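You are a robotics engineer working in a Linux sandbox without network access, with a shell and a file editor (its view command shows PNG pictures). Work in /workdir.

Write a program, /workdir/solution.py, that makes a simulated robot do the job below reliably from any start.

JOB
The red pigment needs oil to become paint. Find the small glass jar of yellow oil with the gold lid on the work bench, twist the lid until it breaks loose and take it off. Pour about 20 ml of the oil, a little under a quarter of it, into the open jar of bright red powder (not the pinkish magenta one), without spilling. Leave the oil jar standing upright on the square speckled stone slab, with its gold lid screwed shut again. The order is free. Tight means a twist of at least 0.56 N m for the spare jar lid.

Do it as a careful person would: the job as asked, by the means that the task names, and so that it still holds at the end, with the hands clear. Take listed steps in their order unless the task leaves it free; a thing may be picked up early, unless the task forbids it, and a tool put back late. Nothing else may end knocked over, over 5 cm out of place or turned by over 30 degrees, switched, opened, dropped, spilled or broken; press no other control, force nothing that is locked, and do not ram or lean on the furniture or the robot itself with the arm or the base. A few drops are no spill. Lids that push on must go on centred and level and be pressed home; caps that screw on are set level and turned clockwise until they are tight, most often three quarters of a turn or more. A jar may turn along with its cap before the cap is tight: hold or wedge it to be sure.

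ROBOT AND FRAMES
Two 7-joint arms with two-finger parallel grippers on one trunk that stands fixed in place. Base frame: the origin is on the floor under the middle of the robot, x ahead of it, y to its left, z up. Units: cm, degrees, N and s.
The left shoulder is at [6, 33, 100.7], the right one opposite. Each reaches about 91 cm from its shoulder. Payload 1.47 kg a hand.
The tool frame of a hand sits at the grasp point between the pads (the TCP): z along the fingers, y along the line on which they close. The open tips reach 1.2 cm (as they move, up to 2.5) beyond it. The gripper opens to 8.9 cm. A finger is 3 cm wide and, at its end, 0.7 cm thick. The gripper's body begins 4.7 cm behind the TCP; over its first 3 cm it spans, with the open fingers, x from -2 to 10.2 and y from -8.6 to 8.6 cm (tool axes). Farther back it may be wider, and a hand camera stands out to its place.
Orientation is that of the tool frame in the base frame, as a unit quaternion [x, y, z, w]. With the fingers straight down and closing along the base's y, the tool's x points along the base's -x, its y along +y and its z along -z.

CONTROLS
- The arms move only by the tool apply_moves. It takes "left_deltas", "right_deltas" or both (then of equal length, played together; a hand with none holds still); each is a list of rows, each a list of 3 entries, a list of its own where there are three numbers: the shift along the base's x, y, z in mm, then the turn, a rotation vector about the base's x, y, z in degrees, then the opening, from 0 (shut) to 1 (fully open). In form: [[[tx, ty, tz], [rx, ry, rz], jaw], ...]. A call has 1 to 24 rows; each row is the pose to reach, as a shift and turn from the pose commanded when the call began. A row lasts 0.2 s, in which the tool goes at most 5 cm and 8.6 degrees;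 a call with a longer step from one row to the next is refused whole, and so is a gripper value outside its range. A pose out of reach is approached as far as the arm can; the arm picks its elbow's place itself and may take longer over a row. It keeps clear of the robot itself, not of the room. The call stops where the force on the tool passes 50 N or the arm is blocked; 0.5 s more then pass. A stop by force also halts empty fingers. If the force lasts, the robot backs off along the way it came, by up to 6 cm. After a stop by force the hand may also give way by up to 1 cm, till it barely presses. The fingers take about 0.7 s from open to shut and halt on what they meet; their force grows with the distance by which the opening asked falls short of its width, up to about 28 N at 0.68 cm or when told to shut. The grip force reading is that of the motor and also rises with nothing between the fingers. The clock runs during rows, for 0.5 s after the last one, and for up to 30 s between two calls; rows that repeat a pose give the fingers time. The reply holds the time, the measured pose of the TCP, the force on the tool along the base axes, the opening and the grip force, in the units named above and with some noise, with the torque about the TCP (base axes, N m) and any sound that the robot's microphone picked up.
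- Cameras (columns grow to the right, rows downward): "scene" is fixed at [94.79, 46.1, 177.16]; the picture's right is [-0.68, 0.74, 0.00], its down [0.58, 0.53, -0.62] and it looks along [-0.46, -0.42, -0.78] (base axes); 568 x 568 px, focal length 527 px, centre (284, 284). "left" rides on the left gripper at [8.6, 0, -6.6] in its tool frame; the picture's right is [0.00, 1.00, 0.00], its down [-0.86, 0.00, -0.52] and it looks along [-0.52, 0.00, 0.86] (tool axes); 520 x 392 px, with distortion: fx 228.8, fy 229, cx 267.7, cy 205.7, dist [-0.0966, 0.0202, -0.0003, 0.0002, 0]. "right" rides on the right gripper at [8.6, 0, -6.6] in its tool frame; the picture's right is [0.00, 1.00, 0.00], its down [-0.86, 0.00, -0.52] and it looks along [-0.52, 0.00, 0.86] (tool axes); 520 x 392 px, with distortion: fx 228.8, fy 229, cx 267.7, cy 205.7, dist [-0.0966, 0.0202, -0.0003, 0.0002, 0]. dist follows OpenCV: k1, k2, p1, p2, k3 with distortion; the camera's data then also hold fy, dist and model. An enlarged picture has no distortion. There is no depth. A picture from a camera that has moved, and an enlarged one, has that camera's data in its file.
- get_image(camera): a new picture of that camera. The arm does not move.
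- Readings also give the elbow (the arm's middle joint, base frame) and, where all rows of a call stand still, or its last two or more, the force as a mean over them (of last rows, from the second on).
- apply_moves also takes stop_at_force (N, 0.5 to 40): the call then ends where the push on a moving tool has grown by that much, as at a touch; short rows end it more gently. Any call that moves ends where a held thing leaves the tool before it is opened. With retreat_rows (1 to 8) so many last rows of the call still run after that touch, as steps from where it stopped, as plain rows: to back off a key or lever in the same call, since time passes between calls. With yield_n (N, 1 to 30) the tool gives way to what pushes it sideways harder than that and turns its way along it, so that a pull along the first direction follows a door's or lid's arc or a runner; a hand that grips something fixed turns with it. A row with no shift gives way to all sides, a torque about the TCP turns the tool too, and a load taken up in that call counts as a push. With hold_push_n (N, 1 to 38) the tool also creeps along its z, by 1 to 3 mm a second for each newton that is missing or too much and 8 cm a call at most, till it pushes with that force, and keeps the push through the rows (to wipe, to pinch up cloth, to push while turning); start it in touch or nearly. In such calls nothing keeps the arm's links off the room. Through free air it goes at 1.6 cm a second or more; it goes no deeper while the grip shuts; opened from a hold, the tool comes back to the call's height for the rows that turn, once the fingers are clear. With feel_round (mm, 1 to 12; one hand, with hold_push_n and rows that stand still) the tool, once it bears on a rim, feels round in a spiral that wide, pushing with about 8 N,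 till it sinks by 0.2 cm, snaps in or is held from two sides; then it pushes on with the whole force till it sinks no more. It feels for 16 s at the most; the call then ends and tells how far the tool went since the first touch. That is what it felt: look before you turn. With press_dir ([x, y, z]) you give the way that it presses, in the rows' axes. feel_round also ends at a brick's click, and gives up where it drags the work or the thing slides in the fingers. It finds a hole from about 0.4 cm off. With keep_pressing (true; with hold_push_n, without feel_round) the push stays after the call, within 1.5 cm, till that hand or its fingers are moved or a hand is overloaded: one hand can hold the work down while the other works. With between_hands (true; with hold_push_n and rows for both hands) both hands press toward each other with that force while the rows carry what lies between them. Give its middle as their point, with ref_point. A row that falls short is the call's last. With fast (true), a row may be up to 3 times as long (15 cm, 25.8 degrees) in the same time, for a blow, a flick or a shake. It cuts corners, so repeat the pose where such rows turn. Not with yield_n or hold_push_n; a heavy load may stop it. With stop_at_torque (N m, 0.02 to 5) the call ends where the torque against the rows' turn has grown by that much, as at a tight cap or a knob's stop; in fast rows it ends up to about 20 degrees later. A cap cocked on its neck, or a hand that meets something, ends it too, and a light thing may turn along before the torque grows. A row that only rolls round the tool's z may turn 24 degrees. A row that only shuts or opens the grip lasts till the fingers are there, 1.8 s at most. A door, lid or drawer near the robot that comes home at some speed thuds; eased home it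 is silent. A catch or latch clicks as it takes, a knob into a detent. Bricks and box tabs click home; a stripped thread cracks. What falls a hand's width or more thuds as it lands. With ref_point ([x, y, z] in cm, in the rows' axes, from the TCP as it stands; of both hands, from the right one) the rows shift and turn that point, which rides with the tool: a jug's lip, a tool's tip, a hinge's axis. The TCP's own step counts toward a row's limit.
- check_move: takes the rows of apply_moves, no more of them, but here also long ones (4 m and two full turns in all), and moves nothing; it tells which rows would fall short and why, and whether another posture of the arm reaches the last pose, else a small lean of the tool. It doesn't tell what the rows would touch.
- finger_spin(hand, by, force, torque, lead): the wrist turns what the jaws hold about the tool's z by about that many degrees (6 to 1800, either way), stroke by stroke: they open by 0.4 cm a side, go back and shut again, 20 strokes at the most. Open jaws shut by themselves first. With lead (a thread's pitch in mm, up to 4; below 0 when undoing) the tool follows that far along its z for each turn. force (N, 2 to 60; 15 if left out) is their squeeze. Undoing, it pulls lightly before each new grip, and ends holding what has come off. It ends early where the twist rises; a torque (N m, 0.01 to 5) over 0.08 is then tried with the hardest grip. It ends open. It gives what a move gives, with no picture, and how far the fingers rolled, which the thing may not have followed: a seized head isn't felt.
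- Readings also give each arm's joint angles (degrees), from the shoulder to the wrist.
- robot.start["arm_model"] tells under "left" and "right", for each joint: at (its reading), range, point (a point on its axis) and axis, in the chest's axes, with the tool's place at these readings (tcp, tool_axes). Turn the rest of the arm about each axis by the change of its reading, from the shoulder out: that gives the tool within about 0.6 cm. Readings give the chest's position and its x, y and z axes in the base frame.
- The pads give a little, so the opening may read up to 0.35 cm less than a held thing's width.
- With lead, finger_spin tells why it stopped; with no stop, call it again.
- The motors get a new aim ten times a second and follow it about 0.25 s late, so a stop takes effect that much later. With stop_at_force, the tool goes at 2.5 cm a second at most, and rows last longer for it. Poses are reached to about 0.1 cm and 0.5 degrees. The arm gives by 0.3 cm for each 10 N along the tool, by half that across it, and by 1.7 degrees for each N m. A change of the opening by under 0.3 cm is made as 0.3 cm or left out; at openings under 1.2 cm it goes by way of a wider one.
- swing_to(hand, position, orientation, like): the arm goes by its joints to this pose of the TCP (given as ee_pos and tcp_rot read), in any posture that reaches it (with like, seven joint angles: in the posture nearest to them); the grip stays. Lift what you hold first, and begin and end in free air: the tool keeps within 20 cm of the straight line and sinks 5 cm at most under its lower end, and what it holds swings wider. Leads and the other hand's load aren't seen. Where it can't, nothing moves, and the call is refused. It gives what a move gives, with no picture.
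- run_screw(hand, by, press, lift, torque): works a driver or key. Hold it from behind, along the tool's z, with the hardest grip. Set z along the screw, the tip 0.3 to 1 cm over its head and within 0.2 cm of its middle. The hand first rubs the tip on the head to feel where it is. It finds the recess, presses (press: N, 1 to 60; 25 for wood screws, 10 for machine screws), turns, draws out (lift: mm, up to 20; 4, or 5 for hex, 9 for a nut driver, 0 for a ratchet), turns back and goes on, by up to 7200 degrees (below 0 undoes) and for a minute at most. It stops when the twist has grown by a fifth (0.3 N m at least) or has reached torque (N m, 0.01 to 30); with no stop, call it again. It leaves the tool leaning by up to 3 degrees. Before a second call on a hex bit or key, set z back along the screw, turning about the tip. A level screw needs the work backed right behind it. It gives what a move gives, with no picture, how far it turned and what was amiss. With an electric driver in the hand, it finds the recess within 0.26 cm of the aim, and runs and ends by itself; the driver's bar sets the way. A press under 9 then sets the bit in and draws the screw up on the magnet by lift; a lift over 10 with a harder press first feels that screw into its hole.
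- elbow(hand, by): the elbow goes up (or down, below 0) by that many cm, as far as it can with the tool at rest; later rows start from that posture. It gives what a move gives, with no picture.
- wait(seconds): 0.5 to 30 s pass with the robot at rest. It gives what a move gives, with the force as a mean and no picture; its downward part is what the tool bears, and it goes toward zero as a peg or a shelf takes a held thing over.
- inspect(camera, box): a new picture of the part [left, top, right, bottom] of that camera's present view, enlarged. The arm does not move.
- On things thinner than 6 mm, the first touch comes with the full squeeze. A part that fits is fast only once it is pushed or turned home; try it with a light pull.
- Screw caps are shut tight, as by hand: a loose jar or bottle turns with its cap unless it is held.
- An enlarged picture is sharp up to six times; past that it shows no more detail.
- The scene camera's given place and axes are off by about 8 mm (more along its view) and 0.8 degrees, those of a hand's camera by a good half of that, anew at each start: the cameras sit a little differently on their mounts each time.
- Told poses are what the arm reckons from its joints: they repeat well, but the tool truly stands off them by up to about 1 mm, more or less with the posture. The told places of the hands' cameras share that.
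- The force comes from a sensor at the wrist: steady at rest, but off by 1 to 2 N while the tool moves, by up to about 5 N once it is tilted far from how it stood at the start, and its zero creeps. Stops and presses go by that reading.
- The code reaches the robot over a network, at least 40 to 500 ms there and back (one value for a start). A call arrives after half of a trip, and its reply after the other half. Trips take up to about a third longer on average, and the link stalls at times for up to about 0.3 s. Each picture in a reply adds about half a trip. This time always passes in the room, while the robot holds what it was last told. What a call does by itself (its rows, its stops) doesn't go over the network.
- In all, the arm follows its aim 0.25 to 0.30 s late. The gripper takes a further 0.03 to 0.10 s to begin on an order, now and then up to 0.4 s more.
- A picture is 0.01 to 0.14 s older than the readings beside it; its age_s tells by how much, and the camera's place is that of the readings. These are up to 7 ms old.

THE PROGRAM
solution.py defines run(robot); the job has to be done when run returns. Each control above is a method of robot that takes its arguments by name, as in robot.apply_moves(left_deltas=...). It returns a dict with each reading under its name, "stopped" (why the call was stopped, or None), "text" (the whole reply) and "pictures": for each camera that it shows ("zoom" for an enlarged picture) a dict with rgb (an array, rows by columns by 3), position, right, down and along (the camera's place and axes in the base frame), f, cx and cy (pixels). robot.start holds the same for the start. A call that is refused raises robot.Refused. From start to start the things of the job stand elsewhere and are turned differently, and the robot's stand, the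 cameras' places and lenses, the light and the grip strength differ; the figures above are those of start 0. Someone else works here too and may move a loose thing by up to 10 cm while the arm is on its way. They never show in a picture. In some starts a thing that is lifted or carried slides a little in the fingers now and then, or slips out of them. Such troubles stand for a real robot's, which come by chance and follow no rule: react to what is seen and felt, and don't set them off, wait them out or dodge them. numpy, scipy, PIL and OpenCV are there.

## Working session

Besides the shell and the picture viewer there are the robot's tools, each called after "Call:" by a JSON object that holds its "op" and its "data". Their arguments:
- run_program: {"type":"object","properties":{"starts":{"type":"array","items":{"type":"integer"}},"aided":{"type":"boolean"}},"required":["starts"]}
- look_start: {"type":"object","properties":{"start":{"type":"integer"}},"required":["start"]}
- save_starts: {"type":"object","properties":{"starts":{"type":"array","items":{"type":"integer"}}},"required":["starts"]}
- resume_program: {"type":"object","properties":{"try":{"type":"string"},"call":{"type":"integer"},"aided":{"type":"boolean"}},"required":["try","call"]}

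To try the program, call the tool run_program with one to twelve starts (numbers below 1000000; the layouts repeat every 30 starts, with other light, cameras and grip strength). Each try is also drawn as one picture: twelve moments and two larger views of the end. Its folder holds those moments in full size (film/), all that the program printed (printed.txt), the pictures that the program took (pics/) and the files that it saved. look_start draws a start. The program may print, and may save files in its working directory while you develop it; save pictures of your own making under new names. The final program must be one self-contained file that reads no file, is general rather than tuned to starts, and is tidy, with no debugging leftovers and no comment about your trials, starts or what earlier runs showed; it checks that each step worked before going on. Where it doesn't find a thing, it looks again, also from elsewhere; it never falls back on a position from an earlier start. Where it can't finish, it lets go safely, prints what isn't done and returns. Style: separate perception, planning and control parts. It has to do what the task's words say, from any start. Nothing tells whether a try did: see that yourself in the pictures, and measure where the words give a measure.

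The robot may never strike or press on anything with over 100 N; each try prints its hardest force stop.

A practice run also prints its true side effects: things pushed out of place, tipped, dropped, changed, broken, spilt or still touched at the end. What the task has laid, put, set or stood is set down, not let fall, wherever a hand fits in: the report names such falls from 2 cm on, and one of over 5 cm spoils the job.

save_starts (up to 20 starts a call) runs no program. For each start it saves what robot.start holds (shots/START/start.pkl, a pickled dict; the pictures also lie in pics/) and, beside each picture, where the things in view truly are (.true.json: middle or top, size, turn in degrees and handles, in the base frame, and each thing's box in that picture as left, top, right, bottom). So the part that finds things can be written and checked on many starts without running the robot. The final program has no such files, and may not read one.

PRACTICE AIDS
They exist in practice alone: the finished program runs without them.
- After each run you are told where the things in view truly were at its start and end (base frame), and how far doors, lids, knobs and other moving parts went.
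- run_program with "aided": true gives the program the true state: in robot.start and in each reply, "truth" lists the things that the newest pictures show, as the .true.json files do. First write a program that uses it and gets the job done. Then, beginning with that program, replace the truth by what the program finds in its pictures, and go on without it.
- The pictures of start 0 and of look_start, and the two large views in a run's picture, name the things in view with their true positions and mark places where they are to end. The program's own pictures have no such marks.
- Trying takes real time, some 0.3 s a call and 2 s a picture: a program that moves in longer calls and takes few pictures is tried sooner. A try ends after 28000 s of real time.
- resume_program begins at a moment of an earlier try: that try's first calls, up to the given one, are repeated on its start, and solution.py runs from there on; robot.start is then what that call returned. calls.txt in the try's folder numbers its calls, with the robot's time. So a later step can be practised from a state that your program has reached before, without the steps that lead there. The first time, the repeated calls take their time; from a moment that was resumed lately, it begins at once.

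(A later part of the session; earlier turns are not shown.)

```bash
cd /workdir; cat runs/014_start4/log.txt | head -300; wc -l src/*.py
```

```text
[0 t=0.0] Bench.search
  [3] look red 0.9 slab 0.9
[4 t=3.5] Carrier.bring
  [8] look red 1.4 slab 0.5
  [9] fit lid in _see_jar at [ 43.21 -22.86  94.74] err [0.21 0.14 0.44] lean 0.0 sup 1.00
  [9] locate_jar lid in _see_jar at [ 43.13 -22.89  94.25] err [ 0.13  0.11 -0.05] lean 0.0 sup 1.00 m [ 0.01 -0.04  0.42  0.04  0.01  0.  ]
[9 t=7.0] Carrier._grasp
  [11] locate_jar lid in _grasp at [ 43.09 -23.11  94.25] err [ 0.09 -0.11 -0.05] lean 0.0 sup 0.90 m [0.14 0.04 0.46 0.03 0.18 0.01]
  [13] locate_jar lid in _grasp at [ 43.04 -23.1   94.26] err [ 0.04 -0.1  -0.04] lean 0.0 sup 0.99 m [0.09 0.07 0.49 0.11 0.22 0.02]
  [16] grip right 0 p [ 43.03 -23.1   92.14] w 6.55 g 27.9 F [-0.6, -0.4, 0.1] T [0.01, 0.0, -0.01] J [ 14 -24   1 153   1  36  -1] lid [43.0, -23.1, 94.3] -12.0 0
  [17] locate_jar lid in _grasp at [ 43.05 -23.13  94.26] err [ 0.05 -0.03 -0.04] lean 0.0 sup 0.60 m [ 0.01  0.02  0.52 -0.08  0.29 -0.03]
  [17] _grasp -> True
[17 t=18.1] Carrier._carry
  [20] fit lid in _slid at [ 44.37 -13.46  96.13] err [ 0.07 -0.06 -0.07] lean 2.2 sup 0.58
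  [20] fit lid in _slid at [ 44.37 -13.46  96.12] err [ 0.07 -0.06 -0.08] lean 1.6 sup 0.58
  [20] fit lid in _slid at [ 44.01 -13.66  92.32] err [-0.29 -0.26 -3.88] lean 1.1 sup 0.08
  [23] fit lid in _slid at [45.46 -3.89 96.11] err [ 0.06  0.01 -0.09] lean 2.0 sup 0.55
  [23] fit lid in _slid at [45.46 -3.89 96.11] err [ 0.06  0.01 -0.09] lean 2.2 sup 0.54
  [23] fit lid in _slid at [45.22 -4.18 92.48] err [-0.18 -0.28 -3.72] lean 0.8 sup 0.05
  [26] fit lid in _slid at [46.04 -0.05 96.06] err [ 0.04 -0.05 -0.04] lean 2.1 sup 0.52
  [26] fit lid in _slid at [46.04 -0.04 96.06] err [ 0.04 -0.04 -0.04] lean 1.8 sup 0.49
  [26] fit lid in _slid at [45.63 -0.45 91.76] err [-0.37 -0.45 -4.34] lean 1.6 sup 0.07
[27 t=25.6] Carrier.set_down
    STOP 28 apply_moves stopped in row 10 (right hand): the force on the tool changed by as much as was asked; the commanded pose now lies on the row's li
  [29] grip right 1 p [46.01 -0.02 92.12] w 8.88 g 0.1 F [0.4, 0.0, -0.3] T [0.0, 0.05, 0.0] J [ 26   3  13 126  -1  36   1] lid [46.0, 0.0, 94.3] 12.0 0
  [34] look red 1.0 slab 0.5
  [35] fit lid in _see_jar at [46.   -0.05 94.12] err [ 0.   -0.05 -0.18] lean 0.0 sup 1.00
  [35] locate_jar lid in _see_jar at [46.04 -0.03 94.25] err [ 0.04 -0.03 -0.05] lean 0.0 sup 1.00 m [ 0.01  0.02  0.52 -0.08  0.29 -0.03]
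[36 t=35.2] Holder.take_hold Station(place=array([46.04, -0.03]), azimuth=65)
  [40] look red 1.6 slab 0.5
  [41] locate_jar lid in take_hold at [46.03 -0.05 94.24] err [ 0.03 -0.05 -0.06] lean 0.0 sup 1.00 m [ 0.02 -0.01  0.52 -0.14  0.3  -0.01]
  [43] locate_jar lid in take_hold at [46.05 -0.03 94.23] err [ 0.05 -0.03 -0.07] lean 0.0 sup 1.00 m [ 0.02 -0.02  0.5  -0.1   0.3  -0.04]
  [45] locate_jar lid in take_hold at [46.06 -0.05 94.22] err [ 0.06 -0.05 -0.08] lean 0.0 sup 1.00 m [ 0.01 -0.05  0.5  -0.11  0.32 -0.02]
  [47] locate_jar lid in take_hold at [46.08 -0.06 94.24] err [ 0.08 -0.06 -0.06] lean 0.0 sup 0.94 m [-0.   -0.06  0.49 -0.16  0.33  0.02]
  [51] grip right 0 p [45.7  -0.79 90.72] w 6.55 g 27.6 F [0.0, -0.5, -0.3] T [0.05, -0.02, 0.01] J [  17    7    6  148  133   64 -162] lid [46.1, 0.0, 94.3] 12.0 0
  [52] locate_jar lid in _close at [46.07 -0.04 94.26] err [-0.03 -0.04 -0.04] lean 0.0 sup 0.91 m [-0.03 -0.06  0.49 -0.17  0.32  0.01]
  [52] take_hold -> True
[52 t=57.9] Capper.find_lid
  [55] locate_jar lid in find_lid at [46.04 -0.05 94.25] err [ 0.04 -0.05 -0.05] lean 0.0 sup 0.93 m [ 0.   -0.07  0.39 -0.23  0.08  0.06]
  [57] locate_jar lid in find_lid at [46.06  0.03 94.25] err [ 0.06  0.03 -0.05] lean 0.0 sup 0.97 m [0.01 0.08 0.3  0.32 0.02 0.06]
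  [59] locate_jar lid in find_lid at [46.03  0.02 94.26] err [ 0.03  0.02 -0.04] lean 0.0 sup 1.00 m [-0.03  0.1   0.32  0.41  0.07  0.1 ]
[59 t=71.4] Capper.unscrew
  [60] grip left 0.84 p [46.01  0.01 99.29] w 7.47 g 0.1 F [0.0, -0.3, 0.3] T [0.04, 0.0, -0.01] J [ 31   8   9 102  -1  69  56] lid [46.0, 0.0, 94.3] 12.0 0
  [66] grip left 0 p [46.   -0.01 95.79] w 6.07 g 28.3 F [0.3, -0.5, -0.1] T [-0.13, -0.1, -0.01] J [ 31  10  10 107  -2  64  56] lid [46.0, 0.0, 94.3] 12.0 0
  [67] fit lid in _lid_in_hand at [46.07  0.   94.24] err [ 0.07  0.   -0.06] lean 0.9 sup 0.84
[67 t=80.0] Capper._turn 104.0
[70 t=90.6] Capper.stand_aside
[72 t=93.6] Holder.read_level
  [73] grip right 1 p [45.69 -0.8  90.71] w 8.88 g 0.0 F [0.4, -0.6, -0.5] T [0.1, -0.02, 0.07] J [  17    7    6  148  133   64 -162] lid [43.7, 18.6, 101.6] 62.0 0
  [76] locate_jar rim in read_level at [46.1  -0.02 94.6 ] err [ 0.1  -0.02 -0.  ] lean 0.0 sup 0.96 m [-0.03 -0.06  0.49 -0.21  0.32  0.01]
  [79] locate_jar rim in read_level at [46.08 -0.03 94.59] err [ 0.08 -0.03 -0.01] lean 0.0 sup 1.00 m [-0.03 -0.07  0.5  -0.23  0.33  0.01]
  level 3.5400000000000436
  [82] locate_jar rim in read_level at [46.07 -0.04 94.6 ] err [ 0.07 -0.04 -0.  ] lean 0.0 sup 0.95 m [-0.02 -0.08  0.5  -0.25  0.33  0.02]
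  level 3.5400000000000436
  [88] grip right 0 p [45.7  -0.78 90.65] w 6.55 g 27.7 F [-0.1, -0.2, -0.7] T [0.1, -0.03, -0.03] J [  17    7    6  148  133   64 -162] lid [43.7, 18.6, 101.6] 62.0 0
  [90] locate_jar rim in _close at [46.07 -0.01 94.6 ] err [ 0.07 -0.01  0.  ] lean 0.0 sup 0.96 m [-0.03 -0.08  0.49 -0.29  0.33  0.03]
  [90] read_level -> 3.5400000000000436
  [93] look red 0.6 slab 1.1
[93 t=106.5] Holder.pour_down_to 3.5400000000000436 2.885690379850786
  [95] fit rim in _jar_is_firm at [46.02  0.03 96.63] err [ 0.02 -0.06  0.03] lean 0.1 sup 0.87
[96 t=111.5] Holder._aim
  [101] fit red in _see_red_jar at [ 63.42 -22.57  85.18] err [ 0.22  0.73 -0.82] lean 0.0 sup 0.88
  [103] fit red in _see_red_jar at [ 64.37 -22.5   85.71] err [ 1.17  0.8  -0.29] lean 0.0 sup 0.30
  [104] fit rim in _jar_is_firm at [ 61.19 -21.43 113.01] err [ 0.07 -0.16 -0.02] lean 45.2 sup 0.71
  [104] _aim -> True
[104 t=119.3] Holder._tip 66.63982538520126 71.67353697658015
  [109] wait 6 tilt 72.11 J [  0  12 -15 123  93  88 -63]
  [111] wait 1.5 tilt 44.97 J [  1   8 -15 124  91  84 -86]
[111 t=136.9] Holder.stand_jar
    STOP 116 apply_moves stopped in row 20 (right hand): the force on the tool changed by as much as was asked; the commanded pose now lies on the row's li
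[116 t=149.5] Holder.read_level
  [117] grip right 1 p [45.73 -0.66 90.66] w 8.88 g 0.0 F [0.4, -0.6, -0.3] T [0.07, 0.0, 0.08] J [  18    7    6  148  133   63 -162] lid [43.7, 18.6, 101.6] 62.0 0
  [120] locate_jar rim in read_level at [46.07  0.06 94.59] err [ 0.07 -0.04 -0.01] lean 0.0 sup 0.90 m [-0.04 -0.08  0.49 -0.32  0.34  0.03]
  [123] locate_jar rim in read_level at [46.08  0.05 94.59] err [ 0.08 -0.05 -0.01] lean 0.0 sup 1.00 m [-0.04 -0.09  0.48 -0.35  0.34  0.02]
  level 2.6900000000000617
  [126] locate_jar rim in read_level at [46.06  0.05 94.61] err [ 0.06 -0.05  0.01] lean 0.0 sup 0.95 m [-0.03 -0.09  0.49 -0.36  0.34  0.03]
  level 2.720000000000061
  [130] grip right 0 p [45.74 -0.65 90.72] w 6.55 g 28.0 F [0.5, -0.3, -0.6] T [0.1, -0.05, 0.09] J [  18    7    6  148  133   64 -162] lid [43.7, 18.6, 101.6] 62.0 0
  [132] locate_jar rim in _close at [46.09  0.06 94.6 ] err [-0.   -0.04  0.  ] lean 0.0 sup 0.96 m [-0.05 -0.09  0.48 -0.39  0.34  0.04]
  [132] read_level -> 2.7050000000000614
poured 24.9 ml
[132 t=160.9] Capper.screw_on
[133 t=163.0] Capper._seat
  [135] fit lid in _lid_in_hand at [46.11  0.23 97.13] err [ 0.01  0.03 -0.07] lean 0.9 sup 0.84
    STOP 139 apply_moves stopped in row 12 (left hand): the force on the tool changed by as much as was asked; the commanded pose now lies on the row's lin
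  [139] _seat -> True
[139 t=170.9] Capper._tighten
[139 t=170.9] Capper._turn -100.0
    STOP 140 apply_moves stopped in row 24 (left hand): the torque grew by the amount asked; the commanded pose is now the measured one
  [140] _turn -> stopped in row 24 (left hand): the torque grew by the amount asked; the commanded pose is now the measured one
  [141] grip left 0.84 p [46.03  0.13 95.79] w 7.47 g 0.1 F [-0.2, -0.3, 0.0] T [0.06, -0.03, -0.02] J [ 30  10  10 107  -1  64  63] lid [46.0, 0.1, 94.3] 21.0 0
  [142] grip left 0.84 p [46.03  0.13 95.8 ] w 7.47 g 0.1 F [-0.2, -0.3, 0.0] T [0.05, -0.04, -0.02] J [ 30  10  10 107  -1  64  63] lid [46.0, 0.1, 94.3] 21.0 0
  [147] grip left 0 p [46.08  0.11 95.96] w 6.22 g 27.9 F [-0.1, -0.3, -0.2] T [0.07, -0.03, -0.01] J [ 36  10   4 106  -1  64 155] lid [46.0, 0.1, 94.3] 21.0 0
[147 t=186.9] Capper._turn -100.0
    STOP 148 apply_moves stopped in row 7 (left hand): the torque grew by the amount asked; the commanded pose is now the measured one
  [148] _turn -> stopped in row 7 (left hand): the torque grew by the amount asked; the commanded pose is now the measured one
  [149] grip left 0.84 p [46.13  0.09 95.8 ] w 7.47 g 0.0 F [0.1, -0.2, 0.0] T [0.02, 0.01, -0.01] J [ 35  10   5 107  -1  64 136] lid [46.1, 0.1, 94.3] 20.0 0
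  [150] grip left 0.84 p [46.12  0.09 95.8 ] w 7.47 g 0.0 F [0.0, -0.2, 0.1] T [0.03, 0.0, -0.01] J [ 35  10   5 107  -1  64 136] lid [46.1, 0.1, 94.3] 20.0 0
  [155] grip left 0 p [46.1   0.11 96.03] w 6.14 g 27.8 F [2.1, 1.0, 0.9] T [0.03, -0.28, 0.08] J [ 36   9   4 107  -1  64 155] lid [46.1, 0.1, 94.3] 20.0 0
[155 t=196.6] Capper._turn -100.0
    STOP 156 apply_moves stopped in row 3 (left hand): the torque grew by the amount asked; the commanded pose is now the measured one
  [156] _turn -> stopped in row 3 (left hand): the torque grew by the amount asked; the commanded pose is now the measured one
  [157] grip left 0.84 p [46.11  0.05 96.04] w 7.47 g 0.1 F [0.0, -0.1, -0.1] T [0.02, -0.01, -0.01] J [ 36  10   4 106  -1  64 152] lid [46.2, 0.0, 94.3] 19.0 0
  [158] grip left 0.84 p [46.12  0.05 96.04] w 7.47 g 0.0 F [0.2, -0.2, -0.1] T [0.04, 0.02, -0.01] J [ 36  10   4 106  -1  64 152] lid [46.2, 0.0, 94.3] 19.0 0
  [163] grip left 0 p [46.1   0.06 96.01] w 6.14 g 27.6 F [2.8, 1.0, -0.1] T [-0.04, 0.01, -0.01] J [ 36   9   4 107  -1  64 156] lid [46.1, 0.0, 94.3] 19.0 0
[163 t=204.7] Capper._turn -100.0
    STOP 164 apply_moves stopped in row 3 (left hand): the torque grew by the amount asked; the commanded pose is now the measured one
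  [164] _turn -> stopped in row 3 (left hand): the torque grew by the amount asked; the commanded pose is now the measured one
  [165] grip left 0.84 p [46.12  0.03 95.93] w 7.47 g 0.2 F [-0.3, -0.1, 0.0] T [0.01, -0.06, -0.02] J [ 36  10   4 107  -1  63 151] lid [46.2, 0.0, 94.3] 17.0 0
  [166] grip left 0.84 p [46.12  0.03 95.93] w 7.47 g 0.1 F [-0.2, -0.1, 0.0] T [0.01, -0.04, -0.02] J [ 36   9   4 107  -1  63 151] lid [46.2, 0.0, 94.3] 17.0 0
  [169] grip left 0 p [46.09  0.13 96.  ] w 6.1 g 27.3 F [2.0, 1.5, 2.1] T [0.03, -0.02, 0.02] J [ 36  10   4 106  -1  64 155] lid [46.1, 0.0, 94.3] 17.0 0
[169 t=211.3] Capper._turn -100.0
    STOP 170 apply_moves stopped in row 3 (left hand): the torque grew by the amount asked; the commanded pose is now the measured one
  [170] _turn -> stopped in row 3 (left hand): the torque grew by the amount asked; the commanded pose is now the measured one
  [171] grip left 0.84 p [46.15  0.1  95.96] w 7.47 g 0.2 F [0.1, -0.2, 0.0] T [0.02, 0.01, -0.03] J [ 36  10   4 106  -1  64 153] lid [46.2, -0.1, 94.3] 15.0 0
  [172] grip left 0.84 p [46.15  0.1  95.96] w 7.47 g 0.1 F [0.1, -0.2, -0.1] T [0.03, 0.0, -0.03] J [ 36  10   4 106  -1  64 153] lid [46.2, -0.1, 94.3] 15.0 0
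  [177] grip left 0 p [46.11  0.1  95.98] w 6.1 g 27.8 F [0.7, -0.2, -0.2] T [-0.04, 0.08, 0.03] J [ 36  10   4 106   0  64 155] lid [46.2, -0.1, 94.3] 15.0 0
[177 t=219.4] Capper._turn -100.0
    STOP 178 apply_moves stopped in row 3 (left hand): the torque grew by the amount asked; the commanded pose is now the measured one
  [178] _turn -> stopped in row 3 (left hand): the torque grew by the amount asked; the commanded pose is now the measured one
  [179] grip left 0.84 p [46.22  0.12 95.93] w 7.44 g 0.1 F [-0.3, -0.3, -0.4] T [0.04, -0.05, -0.02] J [ 35  10   4 106   0  64 152] lid [46.3, -0.2, 94.3] 14.0 0
  [180] grip left 0.84 p [46.21  0.11 95.93] w 7.44 g 0.1 F [-0.4, -0.2, -0.7] T [0.03, -0.07, -0.02] J [ 35  10   4 106   0  64 152] lid [46.3, -0.2, 94.3] 14.0 0
  [184] grip left 0 p [46.09  0.14 95.96] w 6.07 g 27.6 F [1.8, -0.1, 0.0] T [0.06, -0.18, 0.1] J [ 36  10   4 106  -1  64 155] lid [46.2, -0.2, 94.3] 14.0 0
[184 t=226.7] Capper._turn -100.0
    STOP 185 apply_moves stopped in row 3 (left hand): the torque grew by the amount asked; the commanded pose is now the measured one
  [185] _turn -> stopped in row 3 (left hand): the torque grew by the amount asked; the commanded pose is now the measured one
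  [186] grip left 0.84 p [46.17  0.08 95.95] w 7.51 g 0.0 F [0.1, -0.3, -0.1] T [0.04, -0.01, -0.01] J [ 36  10   4 106  -1  64 154] lid [46.3, -0.2, 94.3] 13.0 0
  [187] grip left 0.84 p [46.17  0.08 95.95] w 7.51 g 0.1 F [0.0, -0.3, 0.0] T [0.04, -0.02, -0.01] J [ 36  10   4 106  -1  64 154] lid [46.3, -0.2, 94.3] 13.0 0
  [190] grip left 0 p [46.09  0.16 96.  ] w 6.03 g 27.7 F [2.0, 1.4, 0.0] T [0.08, -0.15, -0.02] J [ 36  10   4 106  -1  64 155] lid [46.3, -0.2, 94.3] 13.0 0
[190 t=233.2] Capper._turn -100.0
    STOP 191 apply_moves stopped in row 3 (left hand): the torque grew by the amount asked; the commanded pose is now the measured one
  [191] _turn -> stopped in row 3 (left hand): the torque grew by the amount asked; the commanded pose is now the measured one
  [192] grip left 0.84 p [46.13  0.14 96.01] w 7.47 g 0.1 F [0.1, -0.1, 0.1] T [0.0, 0.0, -0.02] J [ 36  10   4 106  -1  64 154] lid [46.3, -0.3, 94.3] 11.0 0
  [193] grip left 0.84 p [46.13  0.15 96.  ] w 7.47 g 0.1 F [0.0, -0.1, 0.0] T [0.0, 0.0, -0.02] J [ 36  10   4 106  -1  64 154] lid [46.3, -0.3, 94.3] 11.0 0
  [198] grip left 0 p [46.08  0.14 96.07] w 6.03 g 27.0 F [1.5, 0.5, 1.6] T [0.21, -0.41, 0.11] J [ 36   9   4 106  -1  64 155] lid [46.2, -0.3, 94.3] 11.0 0
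  [198] _tighten -> False
  [199] grip left 1 p [45.98  0.08 95.94] w 8.88 g 0.0 F [-0.1, 0.2, 0.1] T [-0.03, -0.02, -0.02] J [ 36   9   4 107  -1  64 155] lid [46.4, -0.3, 94.3] 11.0 0
[201 t=245.9] Capper.unscrew
  [202] grip left 0.84 p [ 46.11   0.14 102.2 ] w 7.47 g 0.0 F [-0.1, 0.1, -0.2] T [-0.04, -0.02, -0.02] J [ 33   8   7  98  -1  74 105] lid [46.3, -0.2, 94.3] 11.0 0
  [207] grip left 0 p [46.07 -0.09 96.03] w 6.1 g 28.0 F [0.1, -3.4, 1.5] T [-0.21, -0.12, 0.05] J [ 30  10  10 107  -2  63  55] lid [46.2, -0.1, 94.3] 12.0 0
[207 t=256.4] Capper._turn 104.0
[210 t=266.8] Capper._seat
  [212] fit lid in _lid_in_hand at [46.1  0.3 96.9] err [ 0.1  0.  -0.1] lean 0.1 sup 0.92
    STOP 214 apply_moves stopped in row 10 (left hand): the force on the tool changed by as much as was asked; the commanded pose now lies on the row's lin
    STOP 215 apply_moves stopped in row 3 (left hand): it sank and bears again, or is held from two sides; the commanded pose is now the measured one
     215 apply_moves ['the left tool went since the first touch: [0.6, -0.48, -0.42]']
  [215] _seat -> True
[215 t=285.0] Capper._tighten
[215 t=285.0] Capper._turn -100.0
    STOP 216 apply_moves stopped in row 24 (left hand): the torque grew by the amount asked; the commanded pose is now the measured one
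  [216] _turn -> stopped in row 24 (left hand): the torque grew by the amount asked; the commanded pose is now the measured one
  [217] grip left 0.84 p [45.96 -0.4  96.  ] w 7.47 g 0.0 F [-0.1, -0.3, -0.2] T [0.05, -0.02, -0.01] J [ 29  10  12 107  -3  63  64] lid [46.2, -0.4, 94.3] 20.0 0
  [218] grip left 0.84 p [45.96 -0.4  96.01] w 7.47 g 0.2 F [-0.2, -0.3, 0.1] T [0.05, -0.04, -0.02] J [ 29  10  12 107  -3  63  64] lid [46.2, -0.4, 94.3] 20.0 0
  [223] grip left 0 p [46.02  0.15 96.  ] w 6.14 g 27.4 F [-0.3, 0.2, 2.2] T [0.0, 0.04, 0.0] J [ 34   9   6 107  -1  64 155] lid [46.2, -0.4, 94.3] 20.0 0
[223 t=301.4] Capper._turn -100.0
    STOP 224 apply_moves stopped in row 3 (left hand): the torque grew by the amount asked; the commanded pose is now the measured one
  [224] _turn -> stopped in row 3 (left hand): the torque grew by the amount asked; the commanded pose is now the measured one
  [225] grip left 0.84 p [46.05  0.18 95.95] w 7.47 g 0.1 F [0.2, -0.3, 0.1] T [0.05, 0.03, -0.02] J [ 34   9   6 107  -1  63 152] lid [46.3, -0.4, 94.3] 20.0 0
  [226] grip left 0.84 p [46.05  0.18 95.97] w 7.47 g 0.1 F [0.3, -0.3, 0.1] T [0.04, 0.04, -0.02] J [ 34   9   6 107  -1  63 152] lid [46.3, -0.4, 94.3] 20.0 0
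  [229] grip left 0 p [46.04  0.16 95.97] w 6.14 g 27.7 F [-0.2, 0.0, -0.2] T [-0.01, -0.02, -0.01] J [ 34  10   6 106  -1  64 155] lid [46.3, -0.4, 94.3] 20.0 0
[229 t=307.8] Capper._turn -100.0
    STOP 230 apply_moves stopped in row 3 (left hand): the torque grew by the amount asked; the commanded pose is now the measured one
  [230] _turn -> stopped in row 3 (left hand): the torque grew by the amount asked; the commanded pose is now the measured one
  [231] grip left 0.84 p [46.17  0.14 95.92] w 7.47 g 0.0 F [0.1, -0.2, -0.2] T [0.02, 0.0, -0.02] J [ 34  10   6 107  -1  64 150] lid [46.3, -0.4, 94.3] 18.0 0
  [232] grip left 0.84 p [46.17  0.14 95.92] w 7.47 g 0.0 F [-0.1, -0.3, -0.1] T [0.04, -0.03, -0.02] J [ 34  10   6 106  -1  64 150] lid [46.3, -0.4, 94.3] 18.0 0
  [237] grip left 0 p [46.11  0.15 96.03] w 6.14 g 27.9 F [0.4, -0.3, -0.3] T [0.0, 0.02, 0.02] J [ 34  10   6 106  -1  64 155] lid [46.3, -0.4, 94.3] 18.0 0
[237 t=316.0] Capper._turn -100.0
    STOP 238 apply_moves stopped in row 3 (left hand): the torque grew by the amount asked; the commanded pose is now the measured one
  [238] _turn -> stopped in row 3 (left hand): the torque grew by the amount asked; the commanded pose is now the measured one
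  [239] grip left 0.84 p [46.19  0.14 95.99] w 7.47 g 0.0 F [0.1, -0.1, -0.3] T [0.02, 0.01, -0.02] J [ 34  10   6 107  -1  64 152] lid [46.4, -0.5, 94.3] 17.0 0
  [240] grip left 0.84 p [46.19  0.14 95.98] w 7.47 g 0.0 F [0.2, -0.2, -0.3] T [0.03, 0.02, -0.02] J [ 34  10   6 107  -1  64 152] lid [46.4, -0.4, 94.3] 17.0 0
  [243] grip left 0 p [46.09  0.14 96.02] w 6.1 g 27.9 F [2.2, 0.9, 2.1] T [0.08, -0.14, 0.0] J [ 34   9   6 107  -1  64 155] lid [46.3, -0.4, 94.3] 17.0 0
[243 t=322.5] Capper._turn -100.0
    STOP 244 apply_moves stopped in row 3 (left hand): the torque grew by the amount asked; the commanded pose is now the measured one
  [244] _turn -> stopped in row 3 (left hand): the torque grew by the amount asked; the commanded pose is now the measured one
  [245] grip left 0.84 p [46.12  0.17 95.98] w 7.47 g 0.1 F [0.0, -0.2, -0.3] T [0.02, 0.0, -0.02] J [ 34  10   6 107  -1  64 151] lid [46.4, -0.5, 94.3] 14.0 0
  [246] grip left 0.84 p [46.13  0.17 95.99] w 7.47 g 0.1 F [-0.3, -0.1, -0.4] T [0.02, -0.04, -0.02] J [ 34  10   6 107  -1  64 151] lid [46.4, -0.5, 94.3] 14.0 0
  [251] grip left 0 p [46.04  0.18 95.95] w 6.07 g 27.7 F [2.5, 0.9, -0.2] T [0.03, -0.05, -0.01] J [ 34   9   6 107  -1  64 155] lid [46.3, -0.5, 94.3] 15.0 0
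[251 t=330.8] Capper._turn -100.0
    STOP 252 apply_moves stopped in row 3 (left hand): the torque grew by the amount asked; the commanded pose is now the measured one
  [252] _turn -> stopped in row 3 (left hand): the torque grew by the amount asked; the commanded pose is now the measured one
  [253] grip left 0.84 p [46.1   0.12 95.92] w 7.44 g 0.0 F [0.0, 0.0, 0.0] T [-0.02, 0.01, -0.01] J [ 34   9   6 107  -1  63 153] lid [46.4, -0.6, 94.3] 13.0 0
  [254] grip left 0.84 p [46.11  0.12 95.92] w 7.44 g 0.1 F [0.1, 0.0, -0.1] T [-0.01, 0.01, 0.0] J [ 34   9   6 107  -1  63 153] lid [46.4, -0.5, 94.3] 13.0 0
  [259] grip left 0 p [46.05  0.17 95.97] w 6.07 g 27.9 F [1.7, 1.9, 2.0] T [-0.02, -0.08, -0.05] J [ 34   9   6 107  -1  63 155] lid [46.4, -0.5, 94.3] 13.0 0
[259 t=338.8] Capper._turn -100.0
    STOP 260 apply_moves stopped in row 3 (left hand): the torque grew by the amount asked; the commanded pose is now the measured one
  [260] _turn -> stopped in row 3 (left hand): the torque grew by the amount asked; the commanded pose is now the measured one
  [261] grip left 0.84 p [46.09  0.12 95.95] w 7.47 g 0.0 F [0.1, -0.1, -0.2] T [0.01, 0.02, -0.01] J [ 34   9   6 107  -1  64 154] lid [46.4, -0.5, 94.3] 12.0 0
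  [262] grip left 0.84 p [46.1   0.13 95.96] w 7.47 g 0.1 F [0.1, -0.3, -0.3] T [0.03, 0.02, -0.01] J [ 34   9   6 107  -1  64 154] lid [46.4, -0.5, 94.3] 12.0 0
  [265] grip left 0 p [46.07  0.1  95.99] w 6.03 g 28.1 F [0.6, 0.1, -0.1] T [0.04, -0.04, 0.0] J [ 34  10   6 106  -2  64 156] lid [46.4, -0.5, 94.3] 12.0 0
[265 t=345.2] Capper._turn -100.0
    STOP 266 apply_moves stopped in row 3 (left hand): the torque grew by the amount asked; the commanded pose is now the measured one
  [266] _turn -> stopped in row 3 (left hand): the torque grew by the amount asked; the commanded pose is now the measured one
  [267] grip left 0.84 p [46.19  0.09 95.95] w 7.47 g 0.1 F [0.0, -0.1, -0.5] T [0.01, 0.0, -0.02] J [ 34  10   6 106  -1  64 154] lid [46.5, -0.6, 94.3] 10.0 0
  [268] grip left 0.84 p [46.19  0.09 95.95] w 7.47 g 0.0 F [-0.1, 0.0, -0.4] T [-0.01, -0.01, -0.02] J [ 34  10   6 106  -1  64 154] lid [46.5, -0.6, 94.3] 10.0 0
  [271] grip left 0 p [46.11  0.15 95.99] w 6.07 g 27.6 F [0.9, 0.1, -0.2] T [0.01, 0.05, -0.02] J [ 34  10   6 106  -1  64 155] lid [46.4, -0.6, 94.3] 10.0 0
  [271] _tighten -> False
  [272] grip left 1 p [46.08  0.13 95.98] w 8.88 g 0.0 F [0.3, -0.2, -0.3] T [0.01, 0.04, -0.01] J [ 34  10   6 106  -1  64 155] lid [46.5, -0.6, 94.3] 10.0 0
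[274 t=355.9] Capper.unscrew
  [275] grip left 0.84 p [ 46.05   0.06 102.25] w 7.47 g 0.0 F [0.2, -0.2, -0.1] T [0.02, 0.03, -0.02] J [ 31   8   9  98  -1  74 105] lid [46.5, -0.6, 94.3] 10.0 0
  [281] grip left 0 p [46.09 -0.21 96.12] w 6.1 g 28.0 F [2.7, -6.9, 3.1] T [-0.1, 0.01, -0.08] J [ 28   9  12 107  -2  63  56] lid [46.3, -0.2, 94.3] 11.0 0
[281 t=366.9] Capper._turn 104.0
    STOP 283 apply_moves stopped in row 4 (left hand): the force on the tool changed by as much as was asked (hand on the other arm); the commanded pose no
  [284] grip left 0.84 p [46.42  0.33 96.31] w 7.36 g 0.1 F [2.9, 1.3, -2.9] T [0.03, -0.02, 0.04] J [ 35   9   5 106  -1  64 158] lid [46.1, 0.1, 94.7] 114.0 2
  [289] grip left 0 p [46.1   0.17 96.08] w 6.1 g 27.8 F [-0.1, 0.1, 0.1] T [-0.01, -0.01, -0.02] J [ 28  10  12 106  -2  64  56] lid [46.2, 0.2, 94.7] 114.0 1
[289 t=382.9] Capper._turn 104.0
    STOP 291 apply_moves stopped in row 6 (left hand): the force on the tool changed by as much as was asked (hand on the other arm); the commanded pose no
  [292] grip left 0.84 p [46.26  0.4  96.5 ] w 7.36 g 0.2 F [5.0, 2.6, -3.8] T [0.04, 0.04, 0.03] J [ 34   9   5 106  -1  65 159] lid [45.9, 0.2, 95.0] -141.0 6
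  [297] grip left 0 p [46.11  0.14 96.02] w 6.1 g 27.9 F [-0.1, -0.1, -0.1] T [0.04, -0.01, -0.03] J [ 28  10  13 107  -2  64  56] lid [46.1, 0.1, 95.0] -141.0 8
[297 t=399.4] Capper._turn 104.0
    STOP 299 apply_moves stopped in row 7 (left hand): the force on the tool changed by as much as was asked (hand on the other arm); the commanded pose no
  [300] grip left 0.84 p [45.98  0.2  96.91] w 7.47 g 0.1 F [-0.8, 2.7, -0.5] T [-0.12, -0.02, -0.18] J [ 34   9   6 106  -1  65 159] lid [46.1, 0.4, 94.9] -35.0 13
  [303] grip left 0 p [46.04  0.15 96.07] w 6.07 g 27.8 F [0.0, 0.3, 0.1] T [0.01, 0.02, -0.02] J [ 27  10  13 106  -2  64  56] lid [46.3, 0.2, 95.2] -32.0 17
[303 t=414.1] Capper._turn 104.0
    STOP 305 apply_moves stopped in row 5 (left hand): the force on the tool changed by as much as was asked (hand on the other arm); the commanded pose no
  [306] grip left 0.84 p [46.25  0.38 96.49] w 7.33 g 0.2 F [3.5, 1.3, -3.4] T [0.07, 0.02, 0.03] J [ 34   9   6 106  -1  65 160] lid [46.0, 0.3, 95.3] 68.0 6
  [309] grip left 0 p [46.02  0.14 96.06] w 6.1 g 27.8 F [0.1, 0.4, 0.3] T [0.0, 0.03, -0.01] J [ 27  10  13 106  -2  64  56] lid [46.2, 0.2, 95.1] 70.0 6
[309 t=428.4] Capper._turn 104.0
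    STOP 311 apply_moves stopped in row 8 (left hand): the force on the tool changed by as much as was asked (hand on the other arm); the commanded pose no
  [312] grip left 0.84 p [46.3   0.33 96.89] w 7.36 g 0.1 F [5.1, 3.3, -4.2] T [0.02, 0.01, -0.01] J [ 33   9   6 105  -1  65 159] lid [45.8, 0.3, 95.4] 173.0 7
  [317] grip left 0 p [46.04  0.1  96.03] w 6.07 g 28.0 F [-0.4, 0.0, -0.2] T [0.05, -0.02, -0.01] J [ 27  10  13 106  -3  64  57] lid [46.2, 0.2, 95.2] 172.0 3
[317 t=445.4] Capper._turn 104.0
    STOP 319 apply_moves stopped in row 9 (left hand): the force on the tool changed by as much as was asked (hand on the other arm); the commanded pose no
Stopped: the lid did not come off.
Not done: screw the lid shut; stand the jar on the slab.
END calls 319 sim 453.2 real 963 pics 57
   85 src/a_head.py
  215 src/b_see.py
  211 src/c_fit.py
  133 src/d_plan.py
  144 src/e_hand.py
  664 src/f_job.py
 1452 total
```

```bash
cd /workdir; cat src/a_head.py src/b_see.py
```

```text
"""Open the oil jar, pour 20 ml into the red pigment, shut the jar and stand it on the slab.

The right hand holds the jar from the side and pours; the left hand works the lid.
Units are cm, degrees, N and N m; positions are in the robot's base frame.
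"""
from collections import namedtuple

import cv2
import numpy as np
from scipy import ndimage
from scipy.spatial.transform import Rotation

# ======================================================================================
# Measures of the things
# ======================================================================================

BENCH_Z = 86.0
SLAB_SIDE = 20.0
SLAB_Z = BENCH_Z + 2.0

JAR_RADIUS = 3.35
JAR_BORE = 3.08                 # inner radius of the oil jar's body
JAR_HEIGHT = 8.6
LID_HEIGHT = 8.25               # middle of the shut lid over the jar's foot
ML_PER_CM = np.pi * JAR_BORE ** 2

RED_RADIUS = 4.15
RED_HEIGHT = 11.5

DOSE_ML = 20.0
TIGHT_NM = 0.56

UP = np.array([0.0, 0.0, 1.0])


# ======================================================================================
# Geometry
# ======================================================================================

def heading(azimuth):
    """The level unit vector at this azimuth."""
    return np.array([np.cos(np.radians(azimuth)), np.sin(np.radians(azimuth)), 0.0])


def azimuth_of(vector):
    return np.degrees(np.arctan2(vector[1], vector[0]))


def at(place, z):
    """The point at height z over a place."""
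    return np.array([place[0], place[1], z], float)


def gap(a, b):
    """The level distance between two places."""
    return float(np.hypot(a[0] - b[0], a[1] - b[1]))


def turn(vector):
    """The matrix of a rotation vector in degrees."""
    return Rotation.from_rotvec(vector, degrees=True).as_matrix()


def rotation_vector(matrix):
    return Rotation.from_matrix(matrix).as_rotvec(degrees=True)


def lean(axis):
    """The angle between a unit vector and the vertical."""
    return float(np.degrees(np.arccos(np.clip(axis[2], -1, 1))))


def tool_axes(azimuth, pitch):
    """Fingers towards the azimuth and pitched down; the camera is above or beyond them."""
    ahead, pitch = heading(azimuth), np.radians(pitch)
    x = ahead * np.sin(pitch) + UP * np.cos(pitch)
    z = ahead * np.cos(pitch) - UP * np.sin(pitch)
    return np.column_stack([x, np.cross(z, x), z])


def ramp(value, zero, one):
    """0 at `zero`, 1 at `one`, straight between them and flat beyond."""
    return np.clip((value - zero) / (one - zero), 0, 1)


# ======================================================================================
# Perception: pictures and colours
# ======================================================================================

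class Camera:
    """Where a picture was taken from, with a correction of the camera's seat on its mount."""

    def __init__(self, picture, mount=np.zeros(6)):
        told = np.column_stack([picture["right"], picture["down"], picture["along"]])
        self.origin = np.asarray(picture["position"]) + told @ mount[:3]
        self.axes = told @ turn(mount[3:])
        self.focal = np.array([picture["f"], picture.get("fy", picture["f"])])
        self.middle = np.array([picture["cx"], picture["cy"]])
        self.dist = picture.get("dist", np.zeros(5))

    def project(self, points):
        local = (np.asarray(points) - self.origin) @ self.axes
        depth = np.maximum(local[..., 2], 1e-3)
        x, y = np.clip(local[..., 0] / depth, -9, 9), np.clip(local[..., 1] / depth, -9, 9)
        k1, k2, p1, p2, k3 = self.dist
        r2 = x * x + y * y
        gain = np.maximum(1 + r2 * (k1 + r2 * (k2 + r2 * k3)), 0.5)
        u = x * gain + 2 * p1 * x * y + p2 * (r2 + 2 * x * x)
        v = y * gain + 2 * p2 * x * y + p1 * (r2 + 2 * y * y)
        return self.middle + self.focal * np.stack([u, v], -1)

    def pixels_per_cm(self, point):
        return self.focal[0] / np.linalg.norm(point - self.origin)


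def sample(image, pixels):
    """The image's values at a 2-D array of pixels; NaN beyond its border."""
    pixels = pixels.astype(np.float32)
    return cv2.remap(image.astype(np.float32), pixels[..., 0], pixels[..., 1], cv2.INTER_LINEAR,
                     borderMode=cv2.BORDER_CONSTANT, borderValue=(np.nan,) * 4)


def balanced(picture):
    """The picture's colours, scaled so that the pale bench top is (1, 1, 1)."""
    image = np.asarray(picture["rgb"], np.float32)
    pixels = image[::4, ::4].reshape(-1, 3)
    pale = pixels[pixels.min(1) > 0.68 * pixels.max(1)]
    unclipped = pale[pale.max(1) < 250]
    if len(unclipped) < 20:
        return image / 200
    brightness = unclipped.sum(1)
    cast = np.median(unclipped[brightness >= np.percentile(brightness, 55)], 0)
    return image / cast * cast.sum() / np.percentile(pale.sum(1), 77)


def goldness(colours):
    r, g, b = np.moveaxis(colours, -1, 0)
    hue = (g - b) / np.maximum(r - b, 1e-3)
    return ramp(abs(hue - 0.745), 0.14, 0.08) * ramp((r - b) / np.maximum(r, 1e-3), 0.25, 0.42)


def redness(colours):
    """Bright red; magenta has more blue in it and is left out."""
    r, g, b = np.moveaxis(colours, -1, 0)
    hue = (b - g) / np.maximum(r - g, 1e-3)
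    return (ramp(abs(hue - 0.1), 0.17, 0.1) * ramp((r - g) / np.maximum(r, 1e-3), 0.25, 0.5)
            * ramp(r, 0.3, 0.5))


# ======================================================================================
# Perception: finding things on a plan of the bench
# ======================================================================================

CELL = 0.4
PLAN = np.stack(np.meshgrid(np.arange(14, 102, CELL), np.arange(-66, 66, CELL), indexing="ij"), -1)


class Slab(namedtuple("Slab", "centre yaw")):
    def outside(self, places):
        """How far the places lie outside the slab's square; below 0 on the slab."""
        offsets = np.asarray(places)[..., :2] - self.centre
        sides = np.array([heading(self.yaw), heading(self.yaw + 90)])[:, :2]
        return abs(offsets @ sides.T).max(-1) - SLAB_SIDE / 2


class Sight:
    """A picture that can be laid on level planes over the bench."""

    def __init__(self, picture, mount=np.zeros(6)):
        self.camera = Camera(picture, mount)
        self.colours = balanced(picture)

    def plan(self, z):
        points = np.dstack([PLAN, np.full(PLAN.shape[:2], z)])
        return np.nan_to_num(sample(self.colours, self.camera.project(points)))


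def mean_over(plan, inside):
    """For each cell, the plan's mean over the offsets (dx, dy) for which inside() holds."""
    dx, dy = np.mgrid[-48:49, -48:49] * CELL
    kernel = inside(dx, dy).astype(np.float32)
    return cv2.filter2D(plan.astype(np.float32), -1, kernel / kernel.sum(),
                        borderType=cv2.BORDER_CONSTANT)


def ring(inner, outer):
    return lambda dx, dy: (np.hypot(dx, dy) >= inner) & (np.hypot(dx, dy) <= outer)


def square(inner, outer, yaw):
    """The band between two squares with these half sides."""
    c, s, _ = heading(yaw)

    def inside(dx, dy):
        reach = np.maximum(abs(c * dx + s * dy), abs(c * dy - s * dx))
        return (reach >= inner) & (reach <= outer)
    return inside


def around(place, radius):
    """The cells of the plan within this distance of a place."""
    return np.linalg.norm(PLAN - place[:2], axis=-1) < radius


def best_place(scores, least, where):
    """Where the score plans of several sights agree best, and how well; None if too poorly."""
    slack = 2 * round(1.2 / CELL) + 1
    total = sum(np.maximum(ndimage.maximum_filter(score, slack), 0) ** 2 for score in scores) * where
    if total.max() < least ** 2:
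        return None, 0.0
    close = around(PLAN.reshape(-1, 2)[np.argmax(total)], 3)
    weight = sum(np.maximum(score, 0) ** 6 for score in scores) * close
    weight = np.maximum(weight - weight.max() / 2, 0)
    return np.tensordot(weight, PLAN, 2) / weight.sum(), float(total.max())


def find_lid(sights, z, where=True):
    """The place of a gold disc of the lid's size with its middle at height z, or None."""
    scores = []
    for sight in sights:
        colours = sight.plan(z + 0.4)
        gold = goldness(colours) * ramp(colours[..., 0], 0.45, 0.6)
        scores.append(mean_over(gold, ring(1.5, 2.8)) - 1.3 * mean_over(gold, ring(3.7, 4.7)))
    return best_place(scores, 0.65, where)[0]


def find_red_jar(sights, where=True):
    """The place of an upright column of bright red powder, or None."""
    scores = []
    for sight in sights:
        red = sum(redness(sight.plan(BENCH_Z + height)) for height in (1.5, 4.0, 6.5)) / 3
        scores.append(mean_over(red, ring(0, 3.6)))
    return best_place(scores, 0.55, where)[0]


def grain(colours):
    """How speckled each part of a plan is."""
    detail = np.abs(colours - cv2.GaussianBlur(colours, (0, 0), 2)).mean(-1)
    return cv2.medianBlur(detail, 5)


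def find_slab(sights, where=True):
    """The square of warm-tinted, speckled stone, or None."""
    stones = []
    for sight in sights:
        colours = sight.plan(SLAB_Z)
        r, g, b = np.moveaxis(cv2.GaussianBlur(colours, (0, 0), 1.5), -1, 0)
        stones.append(ramp(r - g, 0.01, 0.03) * ramp(r - b, 0.3, 0.2) * ramp(g, 0.45, 0.6)
                      * ramp(g, 1.02, 0.94) * ramp(grain(colours), 0.006, 0.011))
    half, best, best_score = SLAB_SIDE / 2, None, 0.0
    for yaw in range(-45, 45, 6):
        scores = [mean_over(stone, square(0, half, yaw))
                  - mean_over(stone, square(half + 0.6, half + 3, yaw)) for stone in stones]
        centre, score = best_place(scores, 0.45, where)
        if score > best_score:
            best, best_score = Slab(centre, yaw), score
    return best


def bare(sight, z):
    """The cells at height z through which this sight sees nothing but bare bench."""
    colours = sight.plan(z)
    smooth = cv2.GaussianBlur(colours, (0, 0), 0.8)
    level = smooth.mean(-1)
    return (np.ptp(smooth, axis=-1) < 0.11 * level) & (level > 0.68) & (grain(colours) < 0.024)


class Clutter:
    """How far each place is from the bench's edge or any thing on it, and from tall things."""

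    def __init__(self, sights, oil_jar, red_jar):
        def free(z):
            return np.any([bare(sight, z) for sight in sights], 0) | own

        own = around(oil_jar, JAR_RADIUS + 3)
        floor = ndimage.binary_closing(free(BENCH_Z), iterations=1)
        parts, _ = ndimage.label(floor)
        floor = parts == 1 + np.argmax(np.bincount(parts.ravel())[1:])
        bench = np.zeros(floor.shape, np.uint8)
        cv2.fillConvexPoly(bench, cv2.convexHull(cv2.findNonZero(floor.astype(np.uint8))), 1)
        tall = (ndimage.binary_erosion(bench, iterations=3) & ~floor
                & ~free(BENCH_Z + 3) & ~free(BENCH_Z + 6))
        tall = ndimage.binary_opening(tall, iterations=3)
        if red_jar is not None:
            tall |= around(red_jar, RED_RADIUS)
        self._to_any = ndimage.distance_transform_edt(floor) * CELL
        self._to_tall = ndimage.distance_transform_edt(~tall) * CELL

    @staticmethod
    def _look_up(distances, places):
        cells = (np.atleast_2d(places)[:, :2] - PLAN[0, 0]) / CELL
        return ndimage.map_coordinates(distances, cells.T, order=1, mode="nearest")

    def to_anything(self, places):
        return self._look_up(self._to_any, places)

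    def to_tall(self, places):
        return self._look_up(self._to_tall, places)
```

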